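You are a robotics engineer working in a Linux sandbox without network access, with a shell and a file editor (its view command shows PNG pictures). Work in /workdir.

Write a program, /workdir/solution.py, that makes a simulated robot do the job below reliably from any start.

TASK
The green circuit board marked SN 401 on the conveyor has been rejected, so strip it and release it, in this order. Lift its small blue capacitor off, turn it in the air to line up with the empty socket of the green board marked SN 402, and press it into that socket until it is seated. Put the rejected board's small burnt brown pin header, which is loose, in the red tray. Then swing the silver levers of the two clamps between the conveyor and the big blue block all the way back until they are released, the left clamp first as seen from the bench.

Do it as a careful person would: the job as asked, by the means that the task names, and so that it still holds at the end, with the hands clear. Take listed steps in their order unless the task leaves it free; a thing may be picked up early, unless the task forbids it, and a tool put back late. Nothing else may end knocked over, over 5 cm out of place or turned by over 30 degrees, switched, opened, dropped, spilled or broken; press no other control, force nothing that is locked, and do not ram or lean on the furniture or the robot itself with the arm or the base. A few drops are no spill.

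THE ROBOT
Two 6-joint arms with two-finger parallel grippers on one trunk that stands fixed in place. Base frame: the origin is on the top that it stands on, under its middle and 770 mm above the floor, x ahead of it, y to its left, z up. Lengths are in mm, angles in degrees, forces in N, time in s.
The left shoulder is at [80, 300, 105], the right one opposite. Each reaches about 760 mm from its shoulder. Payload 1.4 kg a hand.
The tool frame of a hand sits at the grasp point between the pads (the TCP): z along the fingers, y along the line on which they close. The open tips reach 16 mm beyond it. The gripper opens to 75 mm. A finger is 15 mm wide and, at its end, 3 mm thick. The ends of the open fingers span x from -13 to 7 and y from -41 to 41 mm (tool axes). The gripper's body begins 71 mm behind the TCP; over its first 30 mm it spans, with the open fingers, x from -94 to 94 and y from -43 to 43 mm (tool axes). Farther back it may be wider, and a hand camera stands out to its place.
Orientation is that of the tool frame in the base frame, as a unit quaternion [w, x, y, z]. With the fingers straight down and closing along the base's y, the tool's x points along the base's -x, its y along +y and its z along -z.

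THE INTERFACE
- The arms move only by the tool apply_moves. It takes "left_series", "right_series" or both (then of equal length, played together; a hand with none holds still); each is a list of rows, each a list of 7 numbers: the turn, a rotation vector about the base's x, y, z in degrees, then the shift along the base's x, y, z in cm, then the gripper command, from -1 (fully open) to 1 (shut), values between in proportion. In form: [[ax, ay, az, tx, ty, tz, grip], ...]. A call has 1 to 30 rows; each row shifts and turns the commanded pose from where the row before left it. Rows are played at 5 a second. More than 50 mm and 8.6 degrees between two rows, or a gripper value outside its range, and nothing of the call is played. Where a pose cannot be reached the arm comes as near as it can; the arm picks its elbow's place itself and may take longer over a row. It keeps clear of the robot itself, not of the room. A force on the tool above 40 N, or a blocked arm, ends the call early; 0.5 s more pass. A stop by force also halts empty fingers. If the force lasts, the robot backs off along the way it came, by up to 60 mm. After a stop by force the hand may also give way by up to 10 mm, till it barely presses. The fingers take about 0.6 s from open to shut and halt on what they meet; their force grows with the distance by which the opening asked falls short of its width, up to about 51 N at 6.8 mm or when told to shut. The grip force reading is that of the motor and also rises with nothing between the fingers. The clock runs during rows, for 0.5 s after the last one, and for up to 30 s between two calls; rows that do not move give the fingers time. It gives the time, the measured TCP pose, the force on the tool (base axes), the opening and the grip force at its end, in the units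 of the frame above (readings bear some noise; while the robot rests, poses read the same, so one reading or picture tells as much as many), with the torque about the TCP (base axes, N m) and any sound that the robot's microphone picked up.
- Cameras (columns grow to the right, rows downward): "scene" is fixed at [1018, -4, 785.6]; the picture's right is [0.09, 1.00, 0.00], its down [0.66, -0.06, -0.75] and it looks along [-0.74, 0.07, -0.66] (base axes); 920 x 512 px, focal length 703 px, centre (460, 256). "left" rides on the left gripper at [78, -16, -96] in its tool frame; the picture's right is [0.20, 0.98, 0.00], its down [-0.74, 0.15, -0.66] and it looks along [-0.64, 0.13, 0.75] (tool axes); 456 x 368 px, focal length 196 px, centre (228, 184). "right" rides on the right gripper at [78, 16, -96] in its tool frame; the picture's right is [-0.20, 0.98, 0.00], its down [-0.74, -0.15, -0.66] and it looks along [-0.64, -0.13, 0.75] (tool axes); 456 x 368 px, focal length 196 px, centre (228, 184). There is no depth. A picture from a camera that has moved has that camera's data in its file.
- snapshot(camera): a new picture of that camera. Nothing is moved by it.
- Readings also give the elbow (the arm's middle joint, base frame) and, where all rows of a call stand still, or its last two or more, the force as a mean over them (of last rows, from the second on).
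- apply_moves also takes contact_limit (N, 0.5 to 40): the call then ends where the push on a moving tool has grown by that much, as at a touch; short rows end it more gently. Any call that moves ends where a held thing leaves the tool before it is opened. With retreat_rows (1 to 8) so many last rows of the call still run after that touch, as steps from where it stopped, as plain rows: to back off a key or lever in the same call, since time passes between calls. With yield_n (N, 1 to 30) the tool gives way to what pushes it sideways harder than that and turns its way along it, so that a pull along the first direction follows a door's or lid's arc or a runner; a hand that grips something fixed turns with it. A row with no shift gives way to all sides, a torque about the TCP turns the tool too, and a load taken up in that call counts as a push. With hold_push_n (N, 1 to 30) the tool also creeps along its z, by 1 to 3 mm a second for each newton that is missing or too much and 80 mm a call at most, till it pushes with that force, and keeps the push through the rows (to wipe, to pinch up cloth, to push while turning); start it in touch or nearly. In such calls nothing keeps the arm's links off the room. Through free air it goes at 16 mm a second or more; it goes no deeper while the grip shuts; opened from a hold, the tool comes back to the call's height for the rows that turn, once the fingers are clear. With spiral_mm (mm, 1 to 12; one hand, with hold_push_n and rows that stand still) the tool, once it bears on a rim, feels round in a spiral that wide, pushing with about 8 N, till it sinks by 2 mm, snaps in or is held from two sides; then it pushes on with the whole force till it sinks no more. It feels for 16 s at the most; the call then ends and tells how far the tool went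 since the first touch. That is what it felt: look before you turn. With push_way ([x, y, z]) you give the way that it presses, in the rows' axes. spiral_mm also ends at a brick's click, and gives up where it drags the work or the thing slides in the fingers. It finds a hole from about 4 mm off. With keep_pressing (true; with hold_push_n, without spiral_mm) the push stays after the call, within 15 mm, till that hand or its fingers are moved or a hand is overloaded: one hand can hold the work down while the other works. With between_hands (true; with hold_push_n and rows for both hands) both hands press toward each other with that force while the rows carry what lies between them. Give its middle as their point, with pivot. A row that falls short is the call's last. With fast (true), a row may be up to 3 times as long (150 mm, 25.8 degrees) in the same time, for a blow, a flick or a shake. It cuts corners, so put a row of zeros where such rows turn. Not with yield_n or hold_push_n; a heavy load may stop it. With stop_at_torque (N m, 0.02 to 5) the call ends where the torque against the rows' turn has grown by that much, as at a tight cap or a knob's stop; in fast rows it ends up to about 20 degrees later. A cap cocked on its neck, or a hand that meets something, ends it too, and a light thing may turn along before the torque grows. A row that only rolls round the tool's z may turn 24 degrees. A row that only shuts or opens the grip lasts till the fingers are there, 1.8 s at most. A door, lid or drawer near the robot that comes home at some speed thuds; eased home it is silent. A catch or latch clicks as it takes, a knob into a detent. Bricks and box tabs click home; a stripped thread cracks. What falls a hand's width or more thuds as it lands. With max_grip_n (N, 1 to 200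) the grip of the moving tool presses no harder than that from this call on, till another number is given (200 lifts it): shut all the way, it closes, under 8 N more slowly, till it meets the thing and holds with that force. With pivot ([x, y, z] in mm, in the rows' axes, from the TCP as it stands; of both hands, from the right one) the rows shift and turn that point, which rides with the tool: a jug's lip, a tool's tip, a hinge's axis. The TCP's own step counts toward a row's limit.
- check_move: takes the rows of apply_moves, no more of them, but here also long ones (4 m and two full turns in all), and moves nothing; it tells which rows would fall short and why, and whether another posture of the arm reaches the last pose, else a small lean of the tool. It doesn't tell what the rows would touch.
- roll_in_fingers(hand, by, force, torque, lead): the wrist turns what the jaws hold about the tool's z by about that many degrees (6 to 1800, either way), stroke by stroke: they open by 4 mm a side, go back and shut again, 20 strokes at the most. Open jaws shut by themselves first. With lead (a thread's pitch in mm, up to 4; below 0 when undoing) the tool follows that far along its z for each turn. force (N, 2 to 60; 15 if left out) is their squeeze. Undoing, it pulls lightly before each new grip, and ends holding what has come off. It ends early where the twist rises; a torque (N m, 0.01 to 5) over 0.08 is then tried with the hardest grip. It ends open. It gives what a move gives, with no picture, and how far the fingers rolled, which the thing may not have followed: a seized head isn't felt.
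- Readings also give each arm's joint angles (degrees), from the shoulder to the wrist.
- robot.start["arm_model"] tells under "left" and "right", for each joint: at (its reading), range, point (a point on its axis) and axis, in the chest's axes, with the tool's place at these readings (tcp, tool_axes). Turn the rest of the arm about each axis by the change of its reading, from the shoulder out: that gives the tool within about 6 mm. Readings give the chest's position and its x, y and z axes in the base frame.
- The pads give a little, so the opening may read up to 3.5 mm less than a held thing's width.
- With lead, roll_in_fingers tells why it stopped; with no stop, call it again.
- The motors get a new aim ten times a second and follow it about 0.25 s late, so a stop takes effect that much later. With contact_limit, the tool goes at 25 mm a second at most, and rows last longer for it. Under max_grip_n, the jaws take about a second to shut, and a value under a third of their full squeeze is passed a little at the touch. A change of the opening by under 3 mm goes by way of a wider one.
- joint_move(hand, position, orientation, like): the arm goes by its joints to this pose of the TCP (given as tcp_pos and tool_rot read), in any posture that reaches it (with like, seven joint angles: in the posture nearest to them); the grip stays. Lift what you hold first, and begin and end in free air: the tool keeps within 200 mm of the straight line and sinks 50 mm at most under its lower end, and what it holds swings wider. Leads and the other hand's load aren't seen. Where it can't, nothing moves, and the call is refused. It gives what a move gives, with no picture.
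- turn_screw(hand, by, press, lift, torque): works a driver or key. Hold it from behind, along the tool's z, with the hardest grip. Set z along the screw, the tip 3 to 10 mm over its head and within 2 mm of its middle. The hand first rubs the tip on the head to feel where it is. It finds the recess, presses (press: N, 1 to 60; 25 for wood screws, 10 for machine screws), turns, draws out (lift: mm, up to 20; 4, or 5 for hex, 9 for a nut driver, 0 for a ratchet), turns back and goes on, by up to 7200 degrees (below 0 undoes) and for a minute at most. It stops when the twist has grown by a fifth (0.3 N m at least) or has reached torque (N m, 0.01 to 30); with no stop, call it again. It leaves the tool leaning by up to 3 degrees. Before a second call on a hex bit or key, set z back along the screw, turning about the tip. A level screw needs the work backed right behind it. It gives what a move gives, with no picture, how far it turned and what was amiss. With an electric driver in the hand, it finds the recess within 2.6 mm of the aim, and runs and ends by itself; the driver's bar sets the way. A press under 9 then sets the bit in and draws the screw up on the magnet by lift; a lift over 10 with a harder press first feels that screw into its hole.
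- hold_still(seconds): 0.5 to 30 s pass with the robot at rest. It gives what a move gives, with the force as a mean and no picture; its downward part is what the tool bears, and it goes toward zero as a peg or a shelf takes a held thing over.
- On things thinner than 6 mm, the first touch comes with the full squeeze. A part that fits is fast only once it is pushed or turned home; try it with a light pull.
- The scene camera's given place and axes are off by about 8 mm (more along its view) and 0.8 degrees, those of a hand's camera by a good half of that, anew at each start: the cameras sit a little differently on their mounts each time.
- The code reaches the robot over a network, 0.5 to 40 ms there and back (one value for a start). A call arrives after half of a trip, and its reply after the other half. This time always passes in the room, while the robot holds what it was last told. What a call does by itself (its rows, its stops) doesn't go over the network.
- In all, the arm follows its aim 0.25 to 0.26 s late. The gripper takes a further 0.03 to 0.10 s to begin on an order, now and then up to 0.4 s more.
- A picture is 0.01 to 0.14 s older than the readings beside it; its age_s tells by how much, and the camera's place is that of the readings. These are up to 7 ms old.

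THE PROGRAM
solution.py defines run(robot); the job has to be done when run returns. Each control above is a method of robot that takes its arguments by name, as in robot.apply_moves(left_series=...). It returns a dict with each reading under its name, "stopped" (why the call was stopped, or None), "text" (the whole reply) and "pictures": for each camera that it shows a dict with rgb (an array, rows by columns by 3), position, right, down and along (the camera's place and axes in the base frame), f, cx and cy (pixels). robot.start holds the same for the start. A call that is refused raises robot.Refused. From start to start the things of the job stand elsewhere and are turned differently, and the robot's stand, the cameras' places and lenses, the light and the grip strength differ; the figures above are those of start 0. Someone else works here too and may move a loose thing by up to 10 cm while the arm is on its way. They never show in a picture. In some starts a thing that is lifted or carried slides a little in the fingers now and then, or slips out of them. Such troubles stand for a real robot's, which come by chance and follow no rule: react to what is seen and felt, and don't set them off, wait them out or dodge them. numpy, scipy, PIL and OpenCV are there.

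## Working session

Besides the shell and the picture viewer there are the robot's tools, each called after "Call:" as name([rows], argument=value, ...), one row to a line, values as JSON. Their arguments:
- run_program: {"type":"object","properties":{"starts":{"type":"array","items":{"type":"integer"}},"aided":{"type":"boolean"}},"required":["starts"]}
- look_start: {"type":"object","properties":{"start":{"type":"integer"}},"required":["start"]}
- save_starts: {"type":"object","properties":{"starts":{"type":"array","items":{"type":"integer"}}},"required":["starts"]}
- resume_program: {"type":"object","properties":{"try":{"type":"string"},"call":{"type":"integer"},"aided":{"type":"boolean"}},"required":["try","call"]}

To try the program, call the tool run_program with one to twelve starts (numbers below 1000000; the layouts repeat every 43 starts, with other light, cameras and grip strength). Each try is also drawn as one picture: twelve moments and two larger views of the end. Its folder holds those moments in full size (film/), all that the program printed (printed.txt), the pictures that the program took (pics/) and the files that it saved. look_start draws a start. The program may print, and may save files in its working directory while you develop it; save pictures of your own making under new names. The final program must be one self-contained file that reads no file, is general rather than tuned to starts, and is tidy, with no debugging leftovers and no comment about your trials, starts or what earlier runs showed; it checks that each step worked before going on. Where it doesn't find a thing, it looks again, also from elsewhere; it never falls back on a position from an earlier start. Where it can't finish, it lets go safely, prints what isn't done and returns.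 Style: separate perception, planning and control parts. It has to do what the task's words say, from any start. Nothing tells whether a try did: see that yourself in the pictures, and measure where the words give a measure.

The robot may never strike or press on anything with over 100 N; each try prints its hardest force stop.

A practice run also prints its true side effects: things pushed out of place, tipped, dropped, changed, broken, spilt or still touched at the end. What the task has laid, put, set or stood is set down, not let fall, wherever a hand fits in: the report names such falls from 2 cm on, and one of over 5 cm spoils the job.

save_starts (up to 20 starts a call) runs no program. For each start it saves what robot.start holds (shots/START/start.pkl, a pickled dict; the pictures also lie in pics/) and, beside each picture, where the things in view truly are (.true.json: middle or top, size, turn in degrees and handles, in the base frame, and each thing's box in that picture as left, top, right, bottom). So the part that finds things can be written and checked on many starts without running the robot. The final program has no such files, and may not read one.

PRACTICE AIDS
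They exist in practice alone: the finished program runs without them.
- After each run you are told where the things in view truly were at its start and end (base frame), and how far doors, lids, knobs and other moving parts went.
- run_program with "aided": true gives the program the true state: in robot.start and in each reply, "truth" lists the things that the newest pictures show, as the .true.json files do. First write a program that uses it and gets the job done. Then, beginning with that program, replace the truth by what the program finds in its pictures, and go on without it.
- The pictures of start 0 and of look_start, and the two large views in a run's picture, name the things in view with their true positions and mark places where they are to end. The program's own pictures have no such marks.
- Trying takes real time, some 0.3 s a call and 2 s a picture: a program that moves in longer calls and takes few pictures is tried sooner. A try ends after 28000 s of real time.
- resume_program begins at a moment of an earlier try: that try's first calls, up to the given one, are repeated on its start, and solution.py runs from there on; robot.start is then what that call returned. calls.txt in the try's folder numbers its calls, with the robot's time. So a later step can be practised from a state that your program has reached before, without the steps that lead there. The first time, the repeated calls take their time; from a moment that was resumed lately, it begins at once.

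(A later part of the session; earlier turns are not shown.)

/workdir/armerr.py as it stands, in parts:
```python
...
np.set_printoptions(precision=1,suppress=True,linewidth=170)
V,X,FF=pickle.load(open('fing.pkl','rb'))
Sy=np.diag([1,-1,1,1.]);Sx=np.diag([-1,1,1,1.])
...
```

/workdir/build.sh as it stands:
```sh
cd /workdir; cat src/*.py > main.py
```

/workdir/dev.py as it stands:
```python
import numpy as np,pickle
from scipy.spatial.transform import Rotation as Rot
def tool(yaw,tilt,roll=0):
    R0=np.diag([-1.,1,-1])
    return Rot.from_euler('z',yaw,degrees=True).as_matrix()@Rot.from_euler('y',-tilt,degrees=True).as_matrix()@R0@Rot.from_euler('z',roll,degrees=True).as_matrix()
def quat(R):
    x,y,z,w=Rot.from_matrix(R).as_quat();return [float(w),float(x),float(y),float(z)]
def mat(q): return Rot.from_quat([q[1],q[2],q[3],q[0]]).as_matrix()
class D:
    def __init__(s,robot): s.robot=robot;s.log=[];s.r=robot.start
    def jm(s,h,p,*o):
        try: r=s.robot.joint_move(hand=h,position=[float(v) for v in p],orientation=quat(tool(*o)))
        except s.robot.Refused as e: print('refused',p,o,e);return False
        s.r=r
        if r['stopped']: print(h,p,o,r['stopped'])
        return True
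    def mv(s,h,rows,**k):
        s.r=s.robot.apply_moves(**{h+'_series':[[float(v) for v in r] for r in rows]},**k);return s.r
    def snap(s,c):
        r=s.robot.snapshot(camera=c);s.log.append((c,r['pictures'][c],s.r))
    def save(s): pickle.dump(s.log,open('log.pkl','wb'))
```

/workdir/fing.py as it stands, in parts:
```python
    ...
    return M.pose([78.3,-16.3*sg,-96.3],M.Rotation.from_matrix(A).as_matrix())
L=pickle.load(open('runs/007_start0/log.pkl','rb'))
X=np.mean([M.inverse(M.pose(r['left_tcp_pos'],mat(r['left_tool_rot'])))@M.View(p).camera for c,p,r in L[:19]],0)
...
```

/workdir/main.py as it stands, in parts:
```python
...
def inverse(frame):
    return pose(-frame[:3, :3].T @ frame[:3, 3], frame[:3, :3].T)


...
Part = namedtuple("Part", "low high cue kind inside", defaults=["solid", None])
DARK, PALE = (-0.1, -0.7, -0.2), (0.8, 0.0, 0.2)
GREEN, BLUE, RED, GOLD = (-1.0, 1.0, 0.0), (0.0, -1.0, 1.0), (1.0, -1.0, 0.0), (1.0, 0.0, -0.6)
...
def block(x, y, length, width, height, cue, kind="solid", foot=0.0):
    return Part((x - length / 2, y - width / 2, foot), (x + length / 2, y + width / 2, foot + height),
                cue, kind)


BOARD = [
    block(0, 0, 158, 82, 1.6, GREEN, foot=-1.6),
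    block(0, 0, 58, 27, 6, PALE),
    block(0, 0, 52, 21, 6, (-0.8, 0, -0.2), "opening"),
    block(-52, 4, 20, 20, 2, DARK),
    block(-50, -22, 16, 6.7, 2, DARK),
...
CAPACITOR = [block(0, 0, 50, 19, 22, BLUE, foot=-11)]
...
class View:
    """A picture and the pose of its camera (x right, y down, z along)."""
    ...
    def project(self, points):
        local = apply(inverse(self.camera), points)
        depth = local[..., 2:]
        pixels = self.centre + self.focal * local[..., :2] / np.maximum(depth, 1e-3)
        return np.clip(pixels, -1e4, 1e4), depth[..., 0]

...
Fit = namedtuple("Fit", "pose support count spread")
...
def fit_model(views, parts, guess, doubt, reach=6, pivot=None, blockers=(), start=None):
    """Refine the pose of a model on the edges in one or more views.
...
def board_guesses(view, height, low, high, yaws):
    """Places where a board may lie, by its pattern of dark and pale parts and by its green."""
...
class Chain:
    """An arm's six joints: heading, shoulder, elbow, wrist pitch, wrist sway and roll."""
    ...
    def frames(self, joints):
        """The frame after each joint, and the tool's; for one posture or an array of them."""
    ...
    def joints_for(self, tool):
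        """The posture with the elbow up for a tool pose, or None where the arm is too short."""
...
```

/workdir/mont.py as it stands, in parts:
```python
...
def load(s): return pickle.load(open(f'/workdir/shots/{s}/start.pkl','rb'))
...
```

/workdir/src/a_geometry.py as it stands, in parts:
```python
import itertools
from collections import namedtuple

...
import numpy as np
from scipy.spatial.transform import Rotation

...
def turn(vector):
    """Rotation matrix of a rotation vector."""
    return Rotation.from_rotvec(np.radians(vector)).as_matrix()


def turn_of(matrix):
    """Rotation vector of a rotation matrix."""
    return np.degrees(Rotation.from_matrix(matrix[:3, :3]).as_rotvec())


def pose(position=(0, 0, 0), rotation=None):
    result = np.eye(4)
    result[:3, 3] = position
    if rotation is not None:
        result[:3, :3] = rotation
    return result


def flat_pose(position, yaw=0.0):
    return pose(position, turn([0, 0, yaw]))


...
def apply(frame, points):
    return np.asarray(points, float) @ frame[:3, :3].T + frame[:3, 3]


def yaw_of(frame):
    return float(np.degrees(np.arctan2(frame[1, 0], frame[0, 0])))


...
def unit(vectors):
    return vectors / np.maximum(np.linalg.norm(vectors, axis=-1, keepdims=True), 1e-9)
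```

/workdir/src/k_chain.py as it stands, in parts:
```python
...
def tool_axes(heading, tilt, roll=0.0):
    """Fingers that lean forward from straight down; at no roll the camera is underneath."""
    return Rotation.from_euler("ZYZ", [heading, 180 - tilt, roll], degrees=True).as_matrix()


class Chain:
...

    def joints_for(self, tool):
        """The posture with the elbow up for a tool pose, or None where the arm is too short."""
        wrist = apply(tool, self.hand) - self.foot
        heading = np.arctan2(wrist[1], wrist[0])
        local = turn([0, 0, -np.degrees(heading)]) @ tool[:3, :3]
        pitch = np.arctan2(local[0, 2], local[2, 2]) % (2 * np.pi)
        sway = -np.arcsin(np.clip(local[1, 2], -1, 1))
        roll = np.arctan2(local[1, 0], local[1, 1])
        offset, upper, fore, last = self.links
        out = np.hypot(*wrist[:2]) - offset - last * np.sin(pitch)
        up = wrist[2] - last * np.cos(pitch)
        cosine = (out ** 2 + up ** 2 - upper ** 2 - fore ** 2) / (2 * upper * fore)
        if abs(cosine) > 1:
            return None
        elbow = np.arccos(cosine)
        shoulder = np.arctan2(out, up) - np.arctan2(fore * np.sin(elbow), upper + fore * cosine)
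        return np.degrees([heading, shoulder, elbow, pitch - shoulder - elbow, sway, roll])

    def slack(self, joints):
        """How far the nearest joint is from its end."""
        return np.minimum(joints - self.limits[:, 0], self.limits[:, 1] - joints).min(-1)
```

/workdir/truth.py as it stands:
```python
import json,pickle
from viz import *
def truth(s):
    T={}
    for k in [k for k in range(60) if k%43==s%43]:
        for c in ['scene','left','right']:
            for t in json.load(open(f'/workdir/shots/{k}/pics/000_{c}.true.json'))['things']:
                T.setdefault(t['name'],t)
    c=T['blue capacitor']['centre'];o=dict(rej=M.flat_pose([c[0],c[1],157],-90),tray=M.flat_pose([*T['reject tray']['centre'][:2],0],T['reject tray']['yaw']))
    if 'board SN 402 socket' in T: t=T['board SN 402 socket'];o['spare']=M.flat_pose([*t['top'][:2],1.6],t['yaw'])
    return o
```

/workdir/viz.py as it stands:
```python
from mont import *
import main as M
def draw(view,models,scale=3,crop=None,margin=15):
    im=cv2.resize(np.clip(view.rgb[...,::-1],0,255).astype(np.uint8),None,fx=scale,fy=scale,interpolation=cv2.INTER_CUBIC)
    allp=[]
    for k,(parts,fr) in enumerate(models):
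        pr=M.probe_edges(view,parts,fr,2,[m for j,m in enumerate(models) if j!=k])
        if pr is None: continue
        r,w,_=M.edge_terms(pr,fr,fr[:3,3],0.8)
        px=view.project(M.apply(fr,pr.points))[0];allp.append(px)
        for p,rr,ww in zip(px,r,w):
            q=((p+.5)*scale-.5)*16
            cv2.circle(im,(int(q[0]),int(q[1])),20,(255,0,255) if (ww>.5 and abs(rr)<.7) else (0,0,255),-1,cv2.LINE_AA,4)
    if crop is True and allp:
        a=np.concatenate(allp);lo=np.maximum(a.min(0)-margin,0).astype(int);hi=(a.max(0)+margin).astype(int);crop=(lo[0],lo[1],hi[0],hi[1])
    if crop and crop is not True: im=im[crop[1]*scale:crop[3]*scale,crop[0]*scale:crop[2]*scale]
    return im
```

View /workdir/v/m.png

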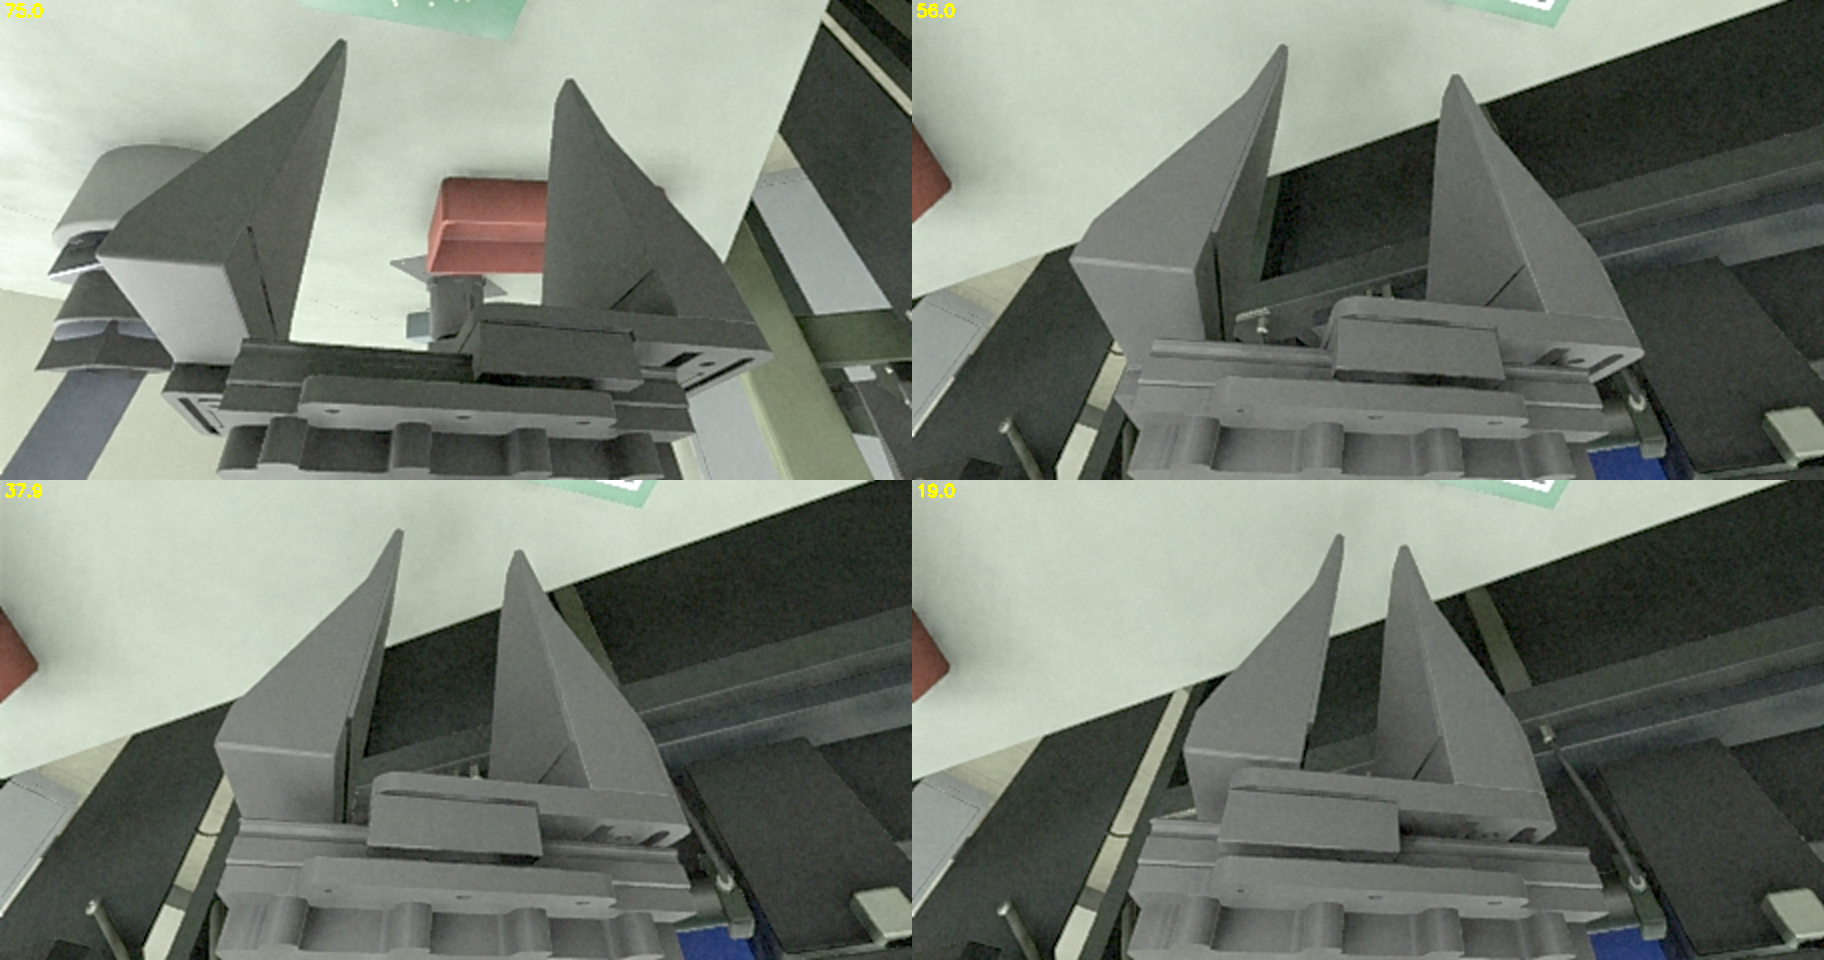

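```bash
cd /workdir; export OMP_NUM_THREADS=1; cat > t3.py <<'E'
from truth import *
from scipy.optimize import least_squares
np.set_printoptions(precision=1,suppress=True,linewidth=170)
V,X,F=pickle.load(open('fing.pkl','rb'));L=pickle.load(open('runs/007_start0/log.pkl','rb'))
v=M.View(L[9][1]);v.camera=M.inverse(F['s0'])@X
W=[75,56,37.9,19]
for name,sg,px in [('-outer',1,[(98,257),(160,260),(216,262),(274,266)]),('-knee',1,[(128,210),(183,219),(243,218),(288,232)]),('-inner',1,[(225,266),(281,269),(335,272),(393,276)]),('+base',-1,[(771,352),(730,352),(690,350),(643,350)]),('+knee',-1,[(712,247),(675,243),(640,235),(612,235)]),('+slit',-1,[(655,270),(612,266),(572,262),(535,258)]),('+tab',-1,[(480,308),(425,300),(372,296),(322,292)])]:
    u=(np.array(px)+.5)/2-.5+[0,128]
    s=least_squares(lambda p:(v.project([p+[0,sg*(75-w)/2,0] for w in W])[0]-u).ravel(),[0,0,-40.]);print(name,s.x,np.abs(s.fun).max())
def ray(px,**k):
    u=(np.array(px)+.5)/2-.5+[0,128];d=v.camera[:3,:3]@np.r_[(u-v.centre)/v.focal,1];o=v.camera[:3,3];(a,b),=k.items();i='xyz'.index(a);return o+d*(b-o[i])/d[i]
print(ray((290,340),y=-37.5),ray((543,305),y=37.5),ray((243,340),z=-71),ray((690,372),z=-71),ray((218,470),x=-10),ray((660,478),x=-10),ray((165,395),z=-71))
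E
python t3.py
```

```text
-outer [  5.7 -62.5 -63.5] 1.9525665929370462
-knee [  7.5 -61.6 -56.3] 2.5896272379610963
-inner [  8.3 -41.9 -64.4] 1.5514028142998768
+base [  2.9  63.9 -70.3] 1.9364459370220288
+knee [  0.1  66.4 -44.2] 1.9252145808490582
+slit [  4.1  43.5 -55.1] 1.3149184685912587
+tab [  6.3   2.4 -67. ] 1.5189221042195697
[-49.7 -37.5 -56.4] [-44.3  37.5 -43. ] [ -6.6 -38.4 -71. ] [ -7.4  51.9 -71. ] [-10.  -35.9 -88. ] [-10.   39.2 -87.5] [-46.7 -61.6 -71. ]
```

```bash
cd /workdir; export OMP_NUM_THREADS=1; cat > t5.py <<'E'
from truth import *
from dev import mat
import glob
from scipy.optimize import least_squares
np.set_printoptions(precision=1,suppress=True,linewidth=170)
D=pickle.load(open('armerr.pkl','rb'));print(type(D),len(D));print(D[0] if isinstance(D,list) else list(D.items())[0])
E
python t5.py; cat armerr.py
```

```text
<class 'list'> 68
(2, 'left', 1, 'spare', array([ 51.3,   2.7, 115.7,  66.6,  90.5,  -8.7]), array([[ -0.5,   0.9,  -0. , 199.1],
       [  0.9,   0.5,   0.1, 139.4],
       [  0.1,  -0. ,  -1. ,  69.6],
       [  0. ,   0. ,   0. ,   1. ]]), array([[ -0.5,   0.9,  -0. , 197.3],
       [  0.9,   0.5,   0. , 127.5],
       [  0. ,   0. ,  -1. ,  68.9],
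       [  0. ,   0. ,   0. ,   1. ]]), Fit(pose=array([[  0.5,   0.8,   0. , 289.2],
       [ -0.8,   0.5,  -0. ,  82.7],
       [ -0.1,  -0. ,   1. ,  -3.9],
       [  0. ,   0. ,   0. ,   1. ]]), support=0.7371134020618557, count=143, spread=array([0.9, 1.3, 1.8, 0.9, 0.8, 0.4])), array([[  0.2,  -0.7,  -0.6,  72.8],
       [  1. ,   0.2,   0.1, -15.8],
       [  0. ,  -0.7,   0.8, -95.8],
       [  0. ,   0. ,   0. ,   1. ]]), 'runs/009_start2/log.pkl')
from truth import *
from dev import mat
from kin import Arm
import glob
np.set_printoptions(precision=1,suppress=True,linewidth=170)
V,X,FF=pickle.load(open('fing.pkl','rb'))
Sy=np.diag([1,-1,1,1.]);Sx=np.diag([-1,1,1,1.])
out=[]
for f in sorted(glob.glob('runs/0[01][09]_*/log.pkl')):
    Lg=pickle.load(open(f,'rb'));s=int(f.split('start')[1].split('/')[0]);T=truth(s);st=Lg[0][2]
    for h in ('left','right'):
        Xc=M.inverse(FF[f[5:-8]+h])@X
        if h=='right': Xc=Sy@Xc@Sx
        A=Arm(st['arm_model'][h],np.array(st['chest position']));E=np.eye(4)
        for k,(c,p,r) in enumerate(Lg):
            if c!=h: continue
            v=M.View(p);v.usable[215:]=0
            read=M.pose(r[h+'_tcp_pos'],mat(r[h+'_tool_rot']));v.camera=read@Xc
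            site='rej' if read[2,3]>200 else 'spare';B=T[site]
            best=None
            for pitch in (0,-4,4):
              for dz in (0,12):
                c0=v.camera.copy();ax=M.unit(np.cross([0,0,1],read[:3,2]+1e-3*read[:3,0]*-1))
                W=M.pose(read[:3,3]+[0,0,-dz],M.turn(ax*pitch))@M.pose(-read[:3,3]);v.camera=W@c0
                G=M.board_guesses(v,B[2,3],B[:2,3]-150,B[:2,3]+150,M.yaw_of(B)+np.arange(-10,11,5))[:1];v.camera=c0
                for g in G:
                    ft=M.fit_model([v],M.BOARD,B,[20,20,15,5,5,5],8,pivot=read[:3,3],start=M.inverse(W)@g)
                    if best is None or ft.count*ft.support>best.count*best.support: best=ft
            if best is None or best.support<.55 or best.count<60: print(s,h,k,site,'fail',best and (best.support,best.count));continue
            true=B@M.inverse(best.pose)@read
            q=np.array(r[h+'_joint angles'])[[0,1,3,4,5,6]];pp,RR=A.fk(q)
            qt,e=A.ik(true[:3,3],true[:3,:3],q)
            print(s,h[0],k,site[:3],f'{best.support:.2f}',best.count,'dp',true[:3,3]-read[:3,3],'dr',M.turn_of(true@M.inverse(read)),'dq',qt-q,'fk',round(np.linalg.norm(pp-read[:3,3]),1))
            out.append((s,h,k,site,q,read,true,best,Xc,f))
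pickle.dump(out,open('armerr.pkl','wb'))
```

```bash
cd /workdir; export OMP_NUM_THREADS=1; cat > t5.py <<'E'
from truth import *
from dev import mat
import glob
from scipy.optimize import least_squares
np.set_printoptions(precision=1,suppress=True,linewidth=170)
D=pickle.load(open('armerr.pkl','rb'))
G={}
for s,h,k,site,q,read,true,best,Xc,f in D:
    if best.count>180: G.setdefault((s,h),[]).append((read,true))
def grav(c,q):
    F=c.frames(q);P=F[:,:,:3,3];A=np.einsum('nkij,kj->nki',F[:,:6,:3,:3],c.AXES)
    ms=[(1,1.2,(P[:,1]+P[:,2])/2),(2,1.,(P[:,2]+P[:,3])/2),(3,.4,(P[:,3]+P[:,4])/2),(4,.4,P[:,4]),(5,.8,P[:,6]*.35+P[:,4]*.65)]
    t=np.zeros((len(q),6))
    for j in range(6):
        for k,m,p in ms:
            if k>=j: t[:,j]+=np.sum(np.cross(p-P[:,j],[0,0,-9.8*m])*A[:,j],1)/1000
    return t
for mode in ('off','off+shift','off+grav','off+shift+grav'):
  R=[]
  for (s,h),L in G.items():
    if len(L)<4: continue
    st=load(s);c=M.Chain(st['arm_model'][h],np.array(st['chest position']))
    q=np.array([c.joints_for(r) for r,t in L]);T=np.array([t for r,t in L]);g=grav(c,q)
    def res(x):
        P=c.tool(q+x[:6]+('grav' in mode)*g*x[9:15]);P[:,:3,3]+=x[6:9]*('shift' in mode)
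        e=np.c_[(P-T)[:,:3,3],np.degrees(M.Rotation.from_matrix(P[:,:3,:3]@T[:,:3,:3].transpose(0,2,1)).as_rotvec())/.5]
        return np.r_[e.ravel(),x/[3,3,3,3,3,3,4,4,4,.3,.3,.3,.6,.6,.6]]
    o=least_squares(res,np.zeros(15));e=o.fun[:-15].reshape(-1,6)*[1,1,1,.5,.5,.5];R.append(e)
    if mode in('off','off+shift+grav'): print(s,h,len(L),o.x[:9],np.round(o.x[9:]*10),'rms',np.sqrt((e**2).mean(0)))
  print(mode,np.round(np.sqrt((np.concatenate(R)**2).mean(0)),2).tolist())
E
python t5.py
```

```text
2 left 6 [-1.5 -1.2  0.7 -2.1 -0.9  1.6  0.   0.   0. ] [0. 0. 0. 0. 0. 0.] rms [2.8 4.7 2.  0.5 1.  0.6]
2 right 4 [-1.1  1.6 -0.7  2.1  0.4 -0.3  0.   0.   0. ] [0. 0. 0. 0. 0. 0.] rms [1.4 0.4 1.1 0.5 0.4 0.4]
17 left 7 [ 0.3 -0.4  0.8 -0.7  1.1  0.5  0.   0.   0. ] [0. 0. 0. 0. 0. 0.] rms [0.6 0.8 0.6 0.3 0.3 0.2]
3 left 6 [ 1.   1.7 -0.5  2.1 -0.9 -0.6  0.   0.   0. ] [0. 0. 0. 0. 0. 0.] rms [2.7 4.1 2.8 0.2 0.8 0.5]
3 right 5 [ 0.4  1.  -0.1  0.5  2.7 -3.3  0.   0.   0. ] [0. 0. 0. 0. 0. 0.] rms [1.7 2.4 1.7 0.4 0.4 0.4]
6 left 7 [-0.2  0.   0.3 -0.3 -0.3 -0.7  0.   0.   0. ] [0. 0. 0. 0. 0. 0.] rms [0.5 1.2 1.3 0.6 0.5 0.4]
7 left 7 [-0.4 -0.3  0.8 -0.8 -0.2  2.5  0.   0.   0. ] [0. 0. 0. 0. 0. 0.] rms [1.  0.9 1.  0.6 0.3 0.3]
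7 right 5 [ 0.5  1.4  0.1  0.9  5.1 -0.6  0.   0.   0. ] [0. 0. 0. 0. 0. 0.] rms [2.6 3.4 2.6 0.6 0.6 0.4]
9 left 8 [-0.6  0.1  0.6 -0.4 -0.8  4.1  0.   0.   0. ] [0. 0. 0. 0. 0. 0.] rms [1.  0.8 0.8 0.4 0.3 0.4]
9 right 5 [-0.5  0.   1.3 -1.1 -2.3 -2.3  0.   0.   0. ] [0. 0. 0. 0. 0. 0.] rms [0.8 0.8 2.1 0.5 0.3 0.3]
off [1.69, 2.42, 1.69, 0.47, 0.54, 0.4]
off+shift [0.57, 0.7, 1.11, 0.4, 0.35, 0.29]
off+grav [1.58, 2.28, 1.05, 0.46, 0.48, 0.4]
2 left 6 [ -0.4  -0.2  -0.4  -2.9  -1.2   2.6 -13.4  -3.3   0.3] [-0.  0.  0.  0.  1. -0.] rms [0.3 0.7 0.4 0.1 0.2 0.2]
2 right 4 [-0.3  0.9  0.4  2.2  0.6  0.3  6.9  0.8 -1.8] [ 0. -0. -0. -2. -3. -0.] rms [0.8 0.2 0.7 0.3 0.3 0.2]
17 left 7 [ 0.2 -0.   1.1 -0.8  1.1  0.4 -0.9  0.9  0. ] [-0. -0. -1.  2.  2. -0.] rms [0.5 0.7 0.5 0.3 0.3 0.2]
3 left 6 [ 0.1  0.8  1.3  2.6 -0.6 -1.4 13.1 -0.5 -0.5] [ 0. -1. -0.  1.  1. -0.] rms [0.7 0.8 1.1 0.3 0.3 0.3]
3 right 5 [ 1.1  0.2  0.9  0.8  2.7 -2.7  8.9  1.9 -0.7] [-0. -0.  0.  1.  1. -0.] rms [0.5 0.3 0.7 0.2 0.2 0.2]
6 left 7 [ 0.   0.5  0.5 -0.7 -0.4 -0.5 -2.2 -1.5  0.9] [-0. -0. -0.  3. -2. -0.] rms [0.4 0.8 1.2 0.5 0.5 0.4]
7 left 7 [-0.1 -0.3  0.8 -0.6 -0.3  2.8 -0.7 -2.6 -1.1] [ 0. -0. -0.  3.  1. -0.] rms [0.6 0.5 0.9 0.4 0.3 0.3]
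7 right 5 [ 0.9  0.1  2.6  2.1  5.  -0.3  7.9  7.3 -6.7] [ 0. -1. -2. -7. -2.  0.] rms [1.1 0.7 1.4 0.6 0.6 0.4]
9 left 8 [-0.5 -0.4  0.5  0.1 -0.7  4.1  2.1 -2.  -1.9] [-0.  0.  0.  2. -1. -0.] rms [0.4 0.5 0.5 0.3 0.3 0.3]
9 right 5 [-0.7  1.5  2.1 -0.5 -2.3 -2.5 -1.7 -0.1 -1.1] [ 0. -1. -3. -2.  3. -0.] rms [0.6 0.4 1.3 0.3 0.3 0.3]
off+shift+grav [0.59, 0.62, 0.91, 0.36, 0.34, 0.29]
```

```bash
cd /workdir; export OMP_NUM_THREADS=1
cat > src/e_fingers.py <<'E'


# The edges of the wide open fingers that stand out in the left hand's camera (tool frame).
FINGER_OUTLINES = np.array([
    [(6.2, -50.4, -25.3), (6, -45, -11.8), (5.8, -40.3, 14.6), (6.4, -37.5, 15.2),
     (-5.1, -37.5, 14.7), (-19.9, -37.6, -2.4)],
    [(2.8, 58.2, -31.3), (3.6, 47.6, -8.6), (7.2, 39.7, 14.2), (4.9, 38.1, 15.6),
     (-4.8, 37.8, 14.6), (-20.7, 37.3, -5.3)]])
# The corners of one finger, with y counted outward from its pad.
FINGER_CORNERS = np.array([
    (7, 0, 16), (-5, 0, 16), (7, 3, 16), (-5, 3, 16), (7, 0, -5), (6, 9, -8), (-21, 0, -5),
    (7, 0, -30), (5, 20, -32), (-36, 0, -28), (8, 0, -62), (5, 28, -46), (6, 27, -69),
    (-52, 0, -52), (-50, 25, -70)], float)
GRIPPER_BODY = np.array(list(itertools.product((-94, 8), (-48, 48), (-101, -66))), float)
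FULL_OPENING = 75.0


def finger_corners(opening):
    corners = FINGER_CORNERS + [0, opening / 2, 0]
    return corners, corners * [1, -1, 1]


def fit_fingers(views, side):
    """Where the open fingers truly are, in views whose cameras are given in the tool frame."""
    parts = [Part(start, end, DARK, "line", (outline[0] + outline[-1]) / 2)
             for outline in FINGER_OUTLINES * [1, 1 if side == "left" else -1, 1]
             for start, end in zip(outline, outline[1:])]
    fits = [fit_model(views, parts, np.eye(4), [5, 5, 5, 0.5, 0.5, 0.5], 10, start=pose([x, y, 0]))
            for x, y in itertools.product((-8, 0, 8), repeat=2)]
    return max(fits, key=lambda fit: fit.count)


def mask_gripper(view, tool, opening):
    """Mark what a gripper hides in a view as not usable."""
    for corners in (*finger_corners(opening), GRIPPER_BODY):
        pixels, depth = view.project(apply(tool, corners))
        if depth.min() > 5:
            cv2.fillConvexPoly(view.usable, cv2.convexHull(np.rint(pixels).astype(np.int32)), 0)
    view.usable = cv2.erode(view.usable, np.ones((3, 3), np.uint8))
E
cat > src/l_room.py <<'E'


# What stands round the rejected board, from the middle of its top; x points away from the bench.
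CONVEYOR = [Part((-82, -900, -400), (500, 900, 3), DARK), Part((-105, -900, -400), (-82, 900, -12), DARK),
            Part((245, -200, 0), (500, 250, 200), DARK)]
CLAMP_BODIES = [Part((85, 45, 0), (135, 115, 37), DARK), Part((85, -83, 0), (135, -12, 35), DARK)]
CLAMP_SWEEP = [Part((38, -110, 0), (135, 110, 62), DARK)]
INSTRUMENTS = [Part((-570, 425, -160), (-220, 900, -10), DARK),
               Part((-620, -900, -160), (-190, -505, -60), DARK)]
BENCH = [block(0, 0, 3000, 3000, 100, DARK, foot=-100)]
POLE = [block(0, 0, 36, 36, 1000, DARK), block(0, 0, 84, 84, 95, DARK)]
TRAY_WALLS = [block(x, y, length, width, 32, RED) for x, y, length, width in
              [(78, 0, 4, 110), (-78, 0, 4, 110), (0, 53, 160, 4), (0, -53, 160, 4)]]

# Balls round an arm: (number of the joint frame, centre, radius). The tool's frame is number 6.
ARM_BALLS = [(1, (0, 0, 130), 42), (2, (0, 0, 0), 48), (2, (-20, 0, 65), 45), (2, (-20, 0, 125), 42),
             (2, (-10, 0, 190), 42), (3, (0, 0, 0), 42), (3, (-40, 0, 74), 36), (4, (0, 0, 0), 36),
             (6, (-44, 0, -125), 34), (6, (-68, -22, -82), 30), (6, (-68, 22, -82), 30),
             (6, (-18, -22, -84), 28), (6, (-18, 22, -84), 28), (6, (-62, 0, -52), 20),
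             (6, (10, 0, -118), 16), (6, (45, -10, -112), 14), (6, (85, -17, -103), 15)]
FOOT_BALLS = np.array([(0, 0, -85, 40), (0, 0, -45, 40), (0, 0, 0, 45)], float)


def arm_balls(chain, side, postures, opening, tips=True):
    """Centres and radii of balls that wrap an arm in each of some postures."""
    frames = chain.frames(postures)
    mirror = np.array([1, 1 if side == "left" else -1, 1])
    balls = ARM_BALLS + [(6, corner, 1) for corner in np.concatenate(finger_corners(opening))
                         if tips or corner[2] < 0]
    numbers, centres, radii = (np.array(column) for column in zip(*balls))
    placed = frames[..., numbers, :, :]
    return np.einsum("...kij,kj->...ki", placed[..., :3, :3], centres * mirror) + placed[..., :3, 3], radii


class Space:
    """The free space of one arm among boxes, given as (parts, pose), and other balls."""

    def __init__(self, chain, side, boxes, balls, opening, load=None):
        self.chain, self.side, self.opening, self.load = chain, side, opening, load
        pairs = [(part, frame) for parts, frame in boxes for part in parts]
        self.into = np.array([inverse(frame @ pose(np.add(part.low, part.high) / 2))
                              for part, frame in pairs])
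        self.halves = np.array([np.subtract(part.high, part.low) / 2 for part, _ in pairs])
        self.balls = np.concatenate([balls, FOOT_BALLS + [*chain.foot, 0]])

    def clearance(self, postures, tips=True):
        """The least gap in each posture; without `tips` the fingertips and the load may touch."""
        postures = np.atleast_2d(postures)
        centres, radii = arm_balls(self.chain, self.side, postures, self.opening, tips)
        if tips and self.load is not None:
            tools = self.chain.tool(postures)
            held = np.einsum("nij,kj->nki", tools[:, :3, :3], self.load) + tools[:, None, :3, 3]
            centres, radii = np.concatenate([centres, held], 1), np.r_[radii, np.ones(len(self.load))]
        local = np.tensordot(centres, self.into[:, :3, :3], (2, 2)) + self.into[:, :3, 3]
        beyond = np.abs(local) - self.halves
        to_boxes = np.linalg.norm(np.maximum(beyond, 0), axis=-1) + np.minimum(beyond.max(-1), 0)
        to_balls = np.linalg.norm(centres[:, :, None] - self.balls[:, :3], axis=-1) - self.balls[:, 3]
        return (np.minimum(to_boxes.min(-1), to_balls.min(-1)) - radii).min(-1)

    def route(self, start, goal, margin=25.0):
        """Postures from start to goal between which the joints can move evenly, or None."""
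        ends = np.array([start, goal])
        allowed = np.minimum(self.clearance(ends) - 3, margin)

        def free(first, second):
            postures = np.linspace(first, second, 2 + int(joint_distance(first, second) / 2.5))
            needed = np.min(allowed + 1.5 * joint_distance(postures[:, None], ends), 1)
            return np.all(self.clearance(postures) >= np.minimum(needed, margin))

        if free(start, goal):
            return [start, goal]
        chance = np.random.default_rng(0)
        for count, spread in ((40, 12), (100, 25), (250, 45)):
            vias = start + (goal - start) * np.clip(chance.uniform(-0.3, 1.3, (count, 1)), 0, 1)
            vias += chance.normal(0, spread, (count, 6))
            vias = vias[(self.chain.slack(vias) > 6) & (vias[:, 2] > 20)]
            vias = vias[self.clearance(vias) > margin] if len(vias) else vias
            firsts = [via for via in vias if free(start, via)]
            lasts = [via for via in vias if free(via, goal)]
            ways = sorted((np.array([start, first, last, goal]) for first in firsts for last in lasts),
                          key=lambda way: joint_distance(way[1:], way[:-1]).sum())
            for way in ways[:200]:
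                if free(way[1], way[2]):
                    return list(way)
        return None


def joint_distance(first, second):
    return np.linalg.norm((first - second) * [1, 1, 0.8, 0.5, 0.4, 0.3], axis=-1)
E
cat > src/p_hand.py <<'E'


# --------------------------------------------------------------------------------------
# Control: one hand's moves, and what its camera tells about the arm's own errors.
# --------------------------------------------------------------------------------------


class Trouble(Exception):
    """A step did not go as planned."""


Sighting = namedtuple("Sighting", "motors board height visit")


class Hand:
    """An arm, steered in true coordinates: the motors' readings plus what has been learnt."""

    def __init__(self, robot, side):
        self.robot, self.side = robot, side
        self.motors = Chain(robot.start["arm_model"][side], np.array(robot.start["chest position"]))
        self.chain = copy.copy(self.motors)
        self.errors = np.zeros(9)
        self.sightings = []
        self.note(robot.start)
        self.aim = self.reading
        self.grip = -1.0
        self.given_mount = inverse(self.reading) @ View(robot.start["pictures"][side]).camera
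        self.mount = self.given_mount

    def note(self, reply):
        rotation = Rotation.from_quat(np.roll(reply[f"{self.side}_tool_rot"], -1)).as_matrix()
        self.reading = pose(reply[f"{self.side}_tcp_pos"], rotation)
        self.force = np.array(reply[f"{self.side}_ft_force"])
        self.opening = reply[f"{self.side}_gripper_width"]

    def posture_at(self, reading):
        return self.motors.joints_for(reading, stretch=True) + self.errors[:6]

    @property
    def posture(self):
        return self.posture_at(self.reading)

    @property
    def tool(self):
        return self.chain.tool(self.posture)

    @property
    def goal(self):
        """The true pose that the arm was last told to take."""
        return self.chain.tool(self.posture_at(self.aim))

    def play(self, postures, **options):
        """Run through postures, one row each. Tells why that was stopped, if it was."""
        targets = self.motors.tool(np.array(postures) - self.errors[:6])
        for first in range(0, len(targets), 30):
            rows = []
            for target in targets[first:first + 30]:
                step = np.r_[turn_of(target @ inverse(self.aim)), (target - self.aim)[:3, 3] / 10]
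                rows.append([*step.tolist(), self.grip])
                self.aim = target
            reply = self.robot.apply_moves(**{f"{self.side}_series": rows}, **options)
            self.note(reply)
            self.reply = reply
            if reply["stopped"]:
                self.aim = self.reading
                return reply["stopped"]
        return None

    def follow(self, way, speed=200.0, **options):
        """Go along a way of postures, easing in and out; speed is that of the tool in mm/s."""
        dense = np.concatenate([np.linspace(a, b, 12, endpoint=False) for a, b in zip(way, way[1:])]
                               + [way[-1:]])
        tools = self.chain.tool(dense)
        shifts = np.linalg.norm(np.diff(tools[:, :3, 3], axis=0), axis=1)
        turns = Rotation.from_matrix(tools[1:, :3, :3] @ tools[:-1, :3, :3].transpose(0, 2, 1))
        lengths = np.r_[0, np.cumsum(np.maximum(shifts, 5.5 * np.degrees(turns.magnitude())) + 1e-6)]
        count = int(lengths[-1] / (speed / 5)) + 1
        pace = np.ones(count) if count < 2 else np.r_[0.3, 0.7, np.ones(count - 1), 0.7, 0.3]
        stations = np.cumsum(pace) / pace.sum() * lengths[-1]
        return self.play(np.array([np.interp(stations, lengths, joint) for joint in dense.T]).T, **options)

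    def glide(self, *targets, speed=60.0, **options):
        """Move the tool in straight lines through some poses."""
        poses = [self.goal, *targets]
        steps = [blend(first, second, share) for first, second in zip(poses, poses[1:])
                 for share in np.linspace(0, 1, 6)[1:]]
        way = [self.chain.joints_for(step) for step in steps]
        if any(posture is None or self.chain.slack(posture) < 0 for posture in way):
            raise Trouble(f"the {self.side} arm does not reach there")
        return self.follow([self.posture_at(self.aim), *way], speed, **options)

    def set_opening(self, opening, rows=1, **options):
        self.grip = float(1 - 2 * opening / FULL_OPENING)
        return self.play([self.posture_at(self.aim)] * rows, **options)

    def look(self):
        """A view from the hand's camera, placed as well as is known, with the gripper masked."""
        view = View(self.robot.snapshot(camera=self.side)["pictures"][self.side])
        self.reading = view.camera @ inverse(self.given_mount)
        view.camera = self.tool @ self.mount
        mask_gripper(view, self.tool, self.opening)
        return view

    def learn(self, board, height, visit):
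        """Refit the arm's errors to a new sighting of a level board of known height.

        Sightings of one visit show the board at one place. Gives the shift of what was just seen.
        """
        before = self.tool
        self.sightings.append(Sighting(self.posture - self.errors[:6], inverse(before) @ board, height, visit))
        motors, boards, heights, visits = (np.array(column) for column in zip(*self.sightings))
        same = (visits[:, None] == visits) / np.sum(visits[:, None] == visits, 1, keepdims=True)
        weights = np.where(visits == visit, 1.0, 0.4)[:, None]

        def misfit(errors):
            seen = self.motors.tool(motors + errors[:6]) @ boards
            level = np.c_[seen[:, 2, 3] + errors[8] - heights, 110 * seen[:, :2, 2]]
            places = np.c_[seen[:, :2, 3], 110 * seen[:, :2, 0]]
            return np.r_[(weights * np.c_[level, places - same @ places]).ravel(),
                         errors / [0.7, 1, 1.2, 2, 2.5, 2.5, 6, 4, 3]]

        self.errors = least_squares(misfit, self.errors, loss="soft_l1", f_scale=2).x
        self.chain.foot = self.motors.foot + self.errors[6:]
        self.chain.limits = self.motors.limits + self.errors[:6, None]
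        return self.tool @ inverse(before)
E
python - <<'E'
import re
p='/workdir/src/a_geometry.py';s=open(p).read()
s=s.replace("import itertools\n","import copy\nimport itertools\n").replace("from scipy.spatial","from scipy.optimize import least_squares\nfrom scipy.spatial")
s+='''

def blend(first, second, share):
    """The pose that lies a share of the way from one pose to another."""
    rotation = turn(share * turn_of(second @ inverse(first))) @ first[:3, :3]
    return pose(first[:3, 3] + share * (second - first)[:3, 3], rotation)
'''
open(p,'w').write(s)
p='/workdir/src/k_chain.py';s=open(p).read()
s=s.replace("def joints_for(self, tool):","def joints_for(self, tool, stretch=False):").replace("""        if abs(cosine) > 1:
            return None
""","""        if abs(cosine) > 1 and not stretch:
            return None
        cosine = np.clip(cosine, -1, 1)
""")
open(p,'w').write(s)
E
sh build.sh; cat > t6.py <<'E'
from truth import *
import time,itertools
np.set_printoptions(precision=0,suppress=True,linewidth=170)
st=load(0);ch={h:M.Chain(st['arm_model'][h],np.array(st['chest position'])) for h in('left','right')}
def grasp(heading,tilt,top,depth):
    R=M.tool_axes(heading,tilt);low=min((R@[7,0,16])[2],(R@[-5,0,16])[2]);c=R@[1,0,9]
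    return M.pose([-c[0],-c[1],top-depth-low],R)
def space(h,T,w):
    S=T['rej']@M.flat_pose([0,0,0],90);o=ch['right' if h=='left' else 'left']
    return M.Space(ch[h],h,[(M.CONVEYOR+M.CLAMP_SWEEP+M.INSTRUMENTS,S),(M.BENCH+M.POLE,np.eye(4)),(M.TRAY_WALLS,T['tray'])],M.FOOT_BALLS+[*o.foot,0],w)
def ok(h,sp,poses):
    Q=[ch[h].joints_for(p) for p in poses]
    if any(q is None for q in Q): return None
    Q=np.array(Q);sl=ch[h].slack(Q).min()
    if sl<4 or Q[:,2].min()<20: return None
    c=sp.clearance(Q,False).min()
    return (c,sl) if c>4 else None
for s in range(43):
    T=truth(s)
    if 'spare' not in T: continue
    cap=M.flat_pose([*T['rej'][:2,3],174],-48);out=[]
    for h in ch:
      for hd in (0,90):
        sp=space(h,T,40 if hd==0 else 70);good=[];pk=[]
        for tilt in range(20,66,2):
            G=grasp(hd,tilt,11,12);P=cap@G;back=-P[:3,2]*[1,1,0]
            a=ok(h,sp,[P,M.pose([0,0,12])@P,M.pose(M.unit(back)*30+[0,0,35])@P])
            if not a: continue
            pk.append(tilt)
            for flip in (0,180):
                P=T['spare']@M.flat_pose([0,0,11],flip)@G
                b=ok(h,sp,[P,M.pose([0,0,30])@P])
                if b: good.append((tilt,round(min(a[0],b[0])),round(min(a[1],b[1]))))
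        out.append(f"{h[0]}{hd} pick {pk[:1]} {good[:1]}{good[-1][0] if good else ''}" if pk else '')
    print(s,T['rej'][:2,3],T['spare'][:2,3],round(M.yaw_of(T['spare'])),' | '.join(o for o in out if o))
E
time python t6.py
```

```text
0 [524. 124.] [242. 121.] 53 l0 pick [34] [(34, 15, 12)]50 | r90 pick [56] []
1 [574.  24.] [282. 171.] -5 l0 pick [50] [(50, 13, 16)]52 | r90 pick [52] [(52, 8, 36)]52
2 [574. 124.] [287.  63.] -61 l0 pick [44] [(44, 18, 23)]52
3 [524.  74.] [276.  47.] 130 l0 pick [36] [(36, 16, 15)]52 | r90 pick [50] [(50, 11, 39)]52
4 [574.  74.] [262. 141.] 149 l0 pick [46] [(46, 19, 15)]52 | r90 pick [58] []
5 [524.  74.] [227. 428.] 59 l0 pick [36] [(36, 16, 15)]52 | r90 pick [50] []
6 [574.  24.] [331. 223.] 132 l0 pick [50] [(50, 13, 22)]52 | r90 pick [52] [(52, 8, 36)]52
7 [524.  74.] [209. 142.] -1 l0 pick [36] [(36, 16, 15)]52 | r90 pick [50] [(50, 11, 39)]52
8 [524.  74.] [211.  71.] -40 l0 pick [36] [(36, 16, 15)]52 | r90 pick [50] [(50, 11, 39)]52
9 [524.  74.] [206. 107.] 62 l0 pick [36] [(36, 16, 15)]52 | r90 pick [50] [(50, 11, 13)]52
10 [524. 124.] [205. 252.] -90 l0 pick [34] [(34, 15, 12)]44 | r90 pick [56] []
11 [574.  24.] [113.  80.] -90 l0 pick [50] [(50, 13, 9)]52 | r90 pick [52] []
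12 [574.  74.] [273. 132.] -22 l0 pick [46] [(46, 19, 19)]52 | r90 pick [58] []
13 [524.  24.] [285. 193.] -92 l0 pick [40] [(40, 17, 23)]52 | r90 pick [44] [(46, 10, 16)]52
14 [574.  74.] [306. 130.] -18 l0 pick [46] [(46, 19, 23)]52 | r90 pick [58] []
15 [574.  74.] [ 99. 130.] -90 l0 pick [46] [] | r90 pick [58] []
16 [574.  74.] [311. 144.] 51 l0 pick [46] [(46, 19, 12)]52 | r90 pick [58] []
17 [574. 124.] [324. 147.] 169 l0 pick [44] [(44, 18, 23)]52
18 [524.  74.] [195.  10.] -110 l0 pick [36] [(36, 16, 15)]52 | r90 pick [50] [(50, 11, 7)]52
19 [524.  74.] [249.  73.] 77 l0 pick [36] [(36, 16, 15)]52 | r90 pick [50] [(50, 11, 24)]52
20 [574.  24.] [253. 262.] 3 l0 pick [50] [(50, 13, 7)]52 | r90 pick [52] []
21 [524. 124.] [238. 210.] 165 l0 pick [34] [(34, 15, 12)]52 | r90 pick [56] []
22 [524.  74.] [227. 223.] 7 l0 pick [36] [(36, 16, 15)]52 | r90 pick [50] [(50, 11, 39)]52
23 [524.  24.] [253. 170.] -106 l0 pick [40] [(40, 17, 23)]52 | r90 pick [44] []
25 [524.  74.] [266.  27.] 163 l0 pick [36] [(36, 16, 15)]52 | r90 pick [50] []
26 [524. 124.] [282.  85.] 170 l0 pick [34] [(34, 15, 12)]52 | r90 pick [56] []
27 [524.  74.] [102. 130.] -90 l0 pick [36] [] | r90 pick [50] []
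28 [524.  74.] [255. -29.] 39 l0 pick [36] [(36, 16, 6)]52 | r90 pick [50] [(50, 11, 23)]52
29 [574.  74.] [254. 228.] -57 l0 pick [46] [(46, 19, 18)]52 | r90 pick [58] []
30 [574.  74.] [342.  96.] -64 l0 pick [46] [(46, 19, 28)]52 | r90 pick [58] []
31 [524.  74.] [ 85. 130.] -90 l0 pick [36] [] | r90 pick [50] []
33 [574.  24.] [248.  66.] -79 l0 pick [50] [(50, 13, 23)]52 | r90 pick [52] [(52, 8, 36)]52
34 [524.  74.] [288.  81.] 54 l0 pick [36] [(36, 16, 5)]48 | r90 pick [50] []
35 [574. -76.] [243. 222.] -127 l0 pick [58] [] | r90 pick [44] []
36 [524.  74.] [188.  68.] -112 l0 pick [36] [(36, 16, 15)]52 | r90 pick [50] [(50, 11, 9)]52
37 [524.  74.] [275. 121.] -98 l0 pick [36] [(36, 16, 15)]52 | r90 pick [50] [(50, 11, 27)]52
38 [524.  74.] [197. 210.] -58 l0 pick [36] [] | r90 pick [50] [(50, 11, 39)]52
39 [574.  24.] [337. 307.] -128 l0 pick [50] [(50, 13, 32)]52 | r90 pick [52] []
40 [524. 124.] [210.  81.] 114 l0 pick [34] [(34, 15, 12)]52 | r90 pick [56] []
41 [524.  74.] [208. 170.] 167 l0 pick [36] [(36, 16, 15)]52 | r90 pick [50] []
42 [524.  74.] [285.  81.] 153 l0 pick [36] [(36, 16, 15)]52 | r90 pick [50] [(50, 11, 39)]52
real	0m4.520s
user	0m4.382s
sys	0m0.121s
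```

```bash
cd /workdir; export OMP_NUM_THREADS=1; cat >> src/d_search.py <<'E'


def find_board(view, height, near, radius, yaws, pivot, blockers=()):
    """The best fit of a board within a radius of a place, allowing for a misplaced camera."""
    doubt = [20, 20, 12, 4, 4, 5]
    across = unit(np.cross([0, 0, 1], view.camera[:3, 2]))
    best = Fit(None, 0.0, 0, None)
    for pitch, rise in ((0, 0), (4, 0), (-4, 0), (0, -12), (0, 12), (4, -12), (-4, 12), (4, 12), (-4, -12)):
        error = pose(np.add(pivot, [0, 0, rise]), turn(across * pitch)) @ pose(-np.asarray(pivot))
        trial = copy.copy(view)
        trial.camera = error @ view.camera
        for guess in board_guesses(trial, height, near[:2] - radius - 90, near[:2] + radius + 90, yaws):
            fit = fit_model([view], BOARD, guess, doubt, 7, pivot, blockers, inverse(error) @ guess)
            best = max(best, fit, key=lambda fit: fit.support * fit.count)
        if best.support > 0.6 and best.count > 100:
            break
    return best
E
sh build.sh; cat > exp.py <<'E'
import sys,os,pickle
sys.path.insert(0,'/workdir')
from truth import truth
from main import *
np.set_printoptions(precision=1,suppress=True,linewidth=170)
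LOG=[]
def grasp(heading,tilt,top,depth):
    R=tool_axes(heading,tilt);low=min((R@[7,0,16])[2],(R@[-5,0,16])[2]);c=R@[1,0,9]
    return pose([-c[0],-c[1],top-depth-low],R)
def up(p,z): return pose([0,0,z])@p
class X:
    def __init__(s,robot):
        s.robot=robot;s.n=int(os.getcwd().split('start')[-1]);s.T=truth(s.n)
        s.H={h:Hand(robot,h) for h in('left','right')}
    def space(s,h,load=None,clamps=CLAMP_SWEEP):
        o=s.H['right' if h.side=='left' else 'left'];c,r=arm_balls(o.chain,o.side,o.posture,o.opening)
        S=s.T['rej']@flat_pose([0,0,0],90)
        return Space(h.chain,h.side,[(CONVEYOR+clamps+INSTRUMENTS,S),(BENCH+POLE,np.eye(4)),(TRAY_WALLS,s.T['tray'])],np.r_[FOOT_BALLS+[*o.chain.foot,0],np.c_[c,r]],h.opening,load)
    def go(s,h,P,load=None,speed=200):
        way=s.space(h,load).route(h.posture_at(h.aim),h.chain.joints_for(P))
        st=h.follow(way,speed)
        e=(h.tool-P)[:3,3]
        if st or np.linalg.norm(e)>4: print('go',len(way),st,e)
    def look(s,h,tag=''):
        v=h.look();LOG.append((tag,h.side,v,h.tool,h.opening));return v
    def mount(s,h):
        sg=1 if h.side=='left' else -1
        s.go(h,pose([200,sg*140,90],tool_axes(-sg*60,-5)))
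        v=s.look(h,'mount');v.camera=h.given_mount;v.usable[:]=1
        f=fit_fingers([v],h.side);h.mount=inverse(f.pose)@h.given_mount;print('mount',f.support,f.pose[:3,3])
    def viewpose(s,h,target,d,tilts=range(0,60,5),dh=0):
        rad=np.degrees(np.arctan2(*(target[:2]-h.chain.foot[:2])[::-1]))+dh;sp=s.space(h)
        for t in tilts:
            R=tool_axes(rad,t);P=pose(target-R@[25,0,d],R);q=h.chain.joints_for(P)
            if q is not None and h.chain.slack(q)>6 and q[2]>25 and sp.clearance(q)[0]>25: return P
    def sight(s,h,name,first=False,blockers=(),tag=''):
        v=s.look(h,tag or name);B=s.T[name];z=157 if name=='rej' else 1.6
        if first: f=find_board(v,z,B[:3,3],60,yaw_of(B)+np.arange(-10,11,5),h.tool[:3,3],blockers)
        else: f=fit_model([v],BOARD,B,[4,4,3,1.5,1.5,1.5],6,h.tool[:3,3],blockers)
        d=f.pose@inverse(B)
        W=h.learn(f.pose,z,name);s.T[name]=W@f.pose;v.camera=W@v.camera;LOG[-1]=LOG[-1][:3]+(h.tool,h.opening,s.T[name])
        print(name,'%.2f'%f.support,f.count,'moved',(f.pose-B)[:3,3],turn_of(d),'z',s.T[name][2,3].round(1),turn_of(s.T[name]@flat_pose([0,0,0],-yaw_of(s.T[name])))[:2],h.errors)
        return v,W
    def settle(s,h,P,tol=.8,n=5):
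        for k in range(n):
            e=(P-h.tool)[:3,3]
            if np.linalg.norm(e)<tol: break
            h.glide(pose(e*.8)@h.goal)
        print('settled',k,(P-h.tool)[:3,3])
    def save(s): pickle.dump(LOG,open('log.pkl','wb'))
E
cat > solution.py <<'E'
import sys
sys.path.insert(0,'/workdir')
from exp import *
def run(robot):
    x=X(robot)
    try: job(x,robot)
    finally: x.save()
def job(x,robot):
    h=x.H['left'];T=x.T
    x.mount(h)
    x.go(h,x.viewpose(h,T['spare'][:3,3],110));x.sight(h,'spare',True)
    x.go(h,x.viewpose(h,T['spare'][:3,3],80,range(35,60,5)));x.sight(h,'spare')
    x.go(h,x.viewpose(h,T['rej'][:3,3],120));
    capl=flat_pose([0,0,17],42)
    x.sight(h,'rej',True,[(CAPACITOR,T['rej']@capl)])
    G=grasp(0,36,11,12);h.set_opening(45)
    hover=lambda d,z:T['rej']@capl@pose([-d,0,z])@G
    x.go(h,hover(30,40));x.sight(h,'rej',False,[(CAPACITOR,T['rej']@capl)])
    h.glide(hover(0,18));x.sight(h,'rej',False,[(CAPACITOR,T['rej']@capl)])
    h.glide(hover(0,0),speed=30);x.settle(h,hover(0,0),1.2);x.sight(h,'rej',False,[(CAPACITOR,T['rej']@capl)])
    print(h.set_opening(0),h.reply['text'][:330])
    x.look(h,'closed');held=inverse(h.tool)@T['rej']@capl
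    print(h.glide(hover(0,14),hover(30,40)),h.opening)
    v=x.look(h,'lifted')
    f=fit_model([v],CAPACITOR,h.tool@held,[3,3,3,3,3,3],4);print('held',f.support,f.count,f.spread,(inverse(h.tool@held)@f.pose)[:3,3],turn_of(inverse(h.tool@held)@f.pose))
    best=None
    for flip in (0,180):
        q=h.chain.joints_for(T['spare']@flat_pose([0,0,40],flip)@inverse(held))
        if q is not None and (best is None or h.chain.slack(q)>best[0]): best=(h.chain.slack(q),flip)
    over=lambda z,dx=0,dy=0,p=0,r=0:T['spare']@flat_pose([0,0,11+z],best[1])@pose([dx,dy,0],turn([r,p,0]))@inverse(held)
    x.go(h,over(40),apply(held,list(itertools.product((-25,25),(-10,10),(-11,11)))),150)
    for z in (40,20,10):
        h.glide(over(z))
        v,W=x.sight(h,'spare',False,[(CAPACITOR,h.tool@held)],'over')
        f=fit_model([v],CAPACITOR,h.tool@held,[3,3,3,3,3,3],4);print('held',f.support,f.count,f.spread,(inverse(h.tool@held)@f.pose)[:3,3],turn_of(inverse(h.tool@held)@f.pose))
    x.settle(h,over(10),.6)
    for z in (7,5,3,1,-1,-3,-6,-9):
        st=h.glide(over(z),speed=15);c=inverse(over(0)@held)@h.tool@held
        print(z,st,c[:3,3],turn_of(c),h.force,h.opening,h.reply.get('sound'))
    print(h.reply['text']);x.look(h,'pressed')
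    h.glide(over(0));h.set_opening(40);h.glide(over(30));x.sight(h,'spare',False,[],'after')
E
```

```text
(no output)
```

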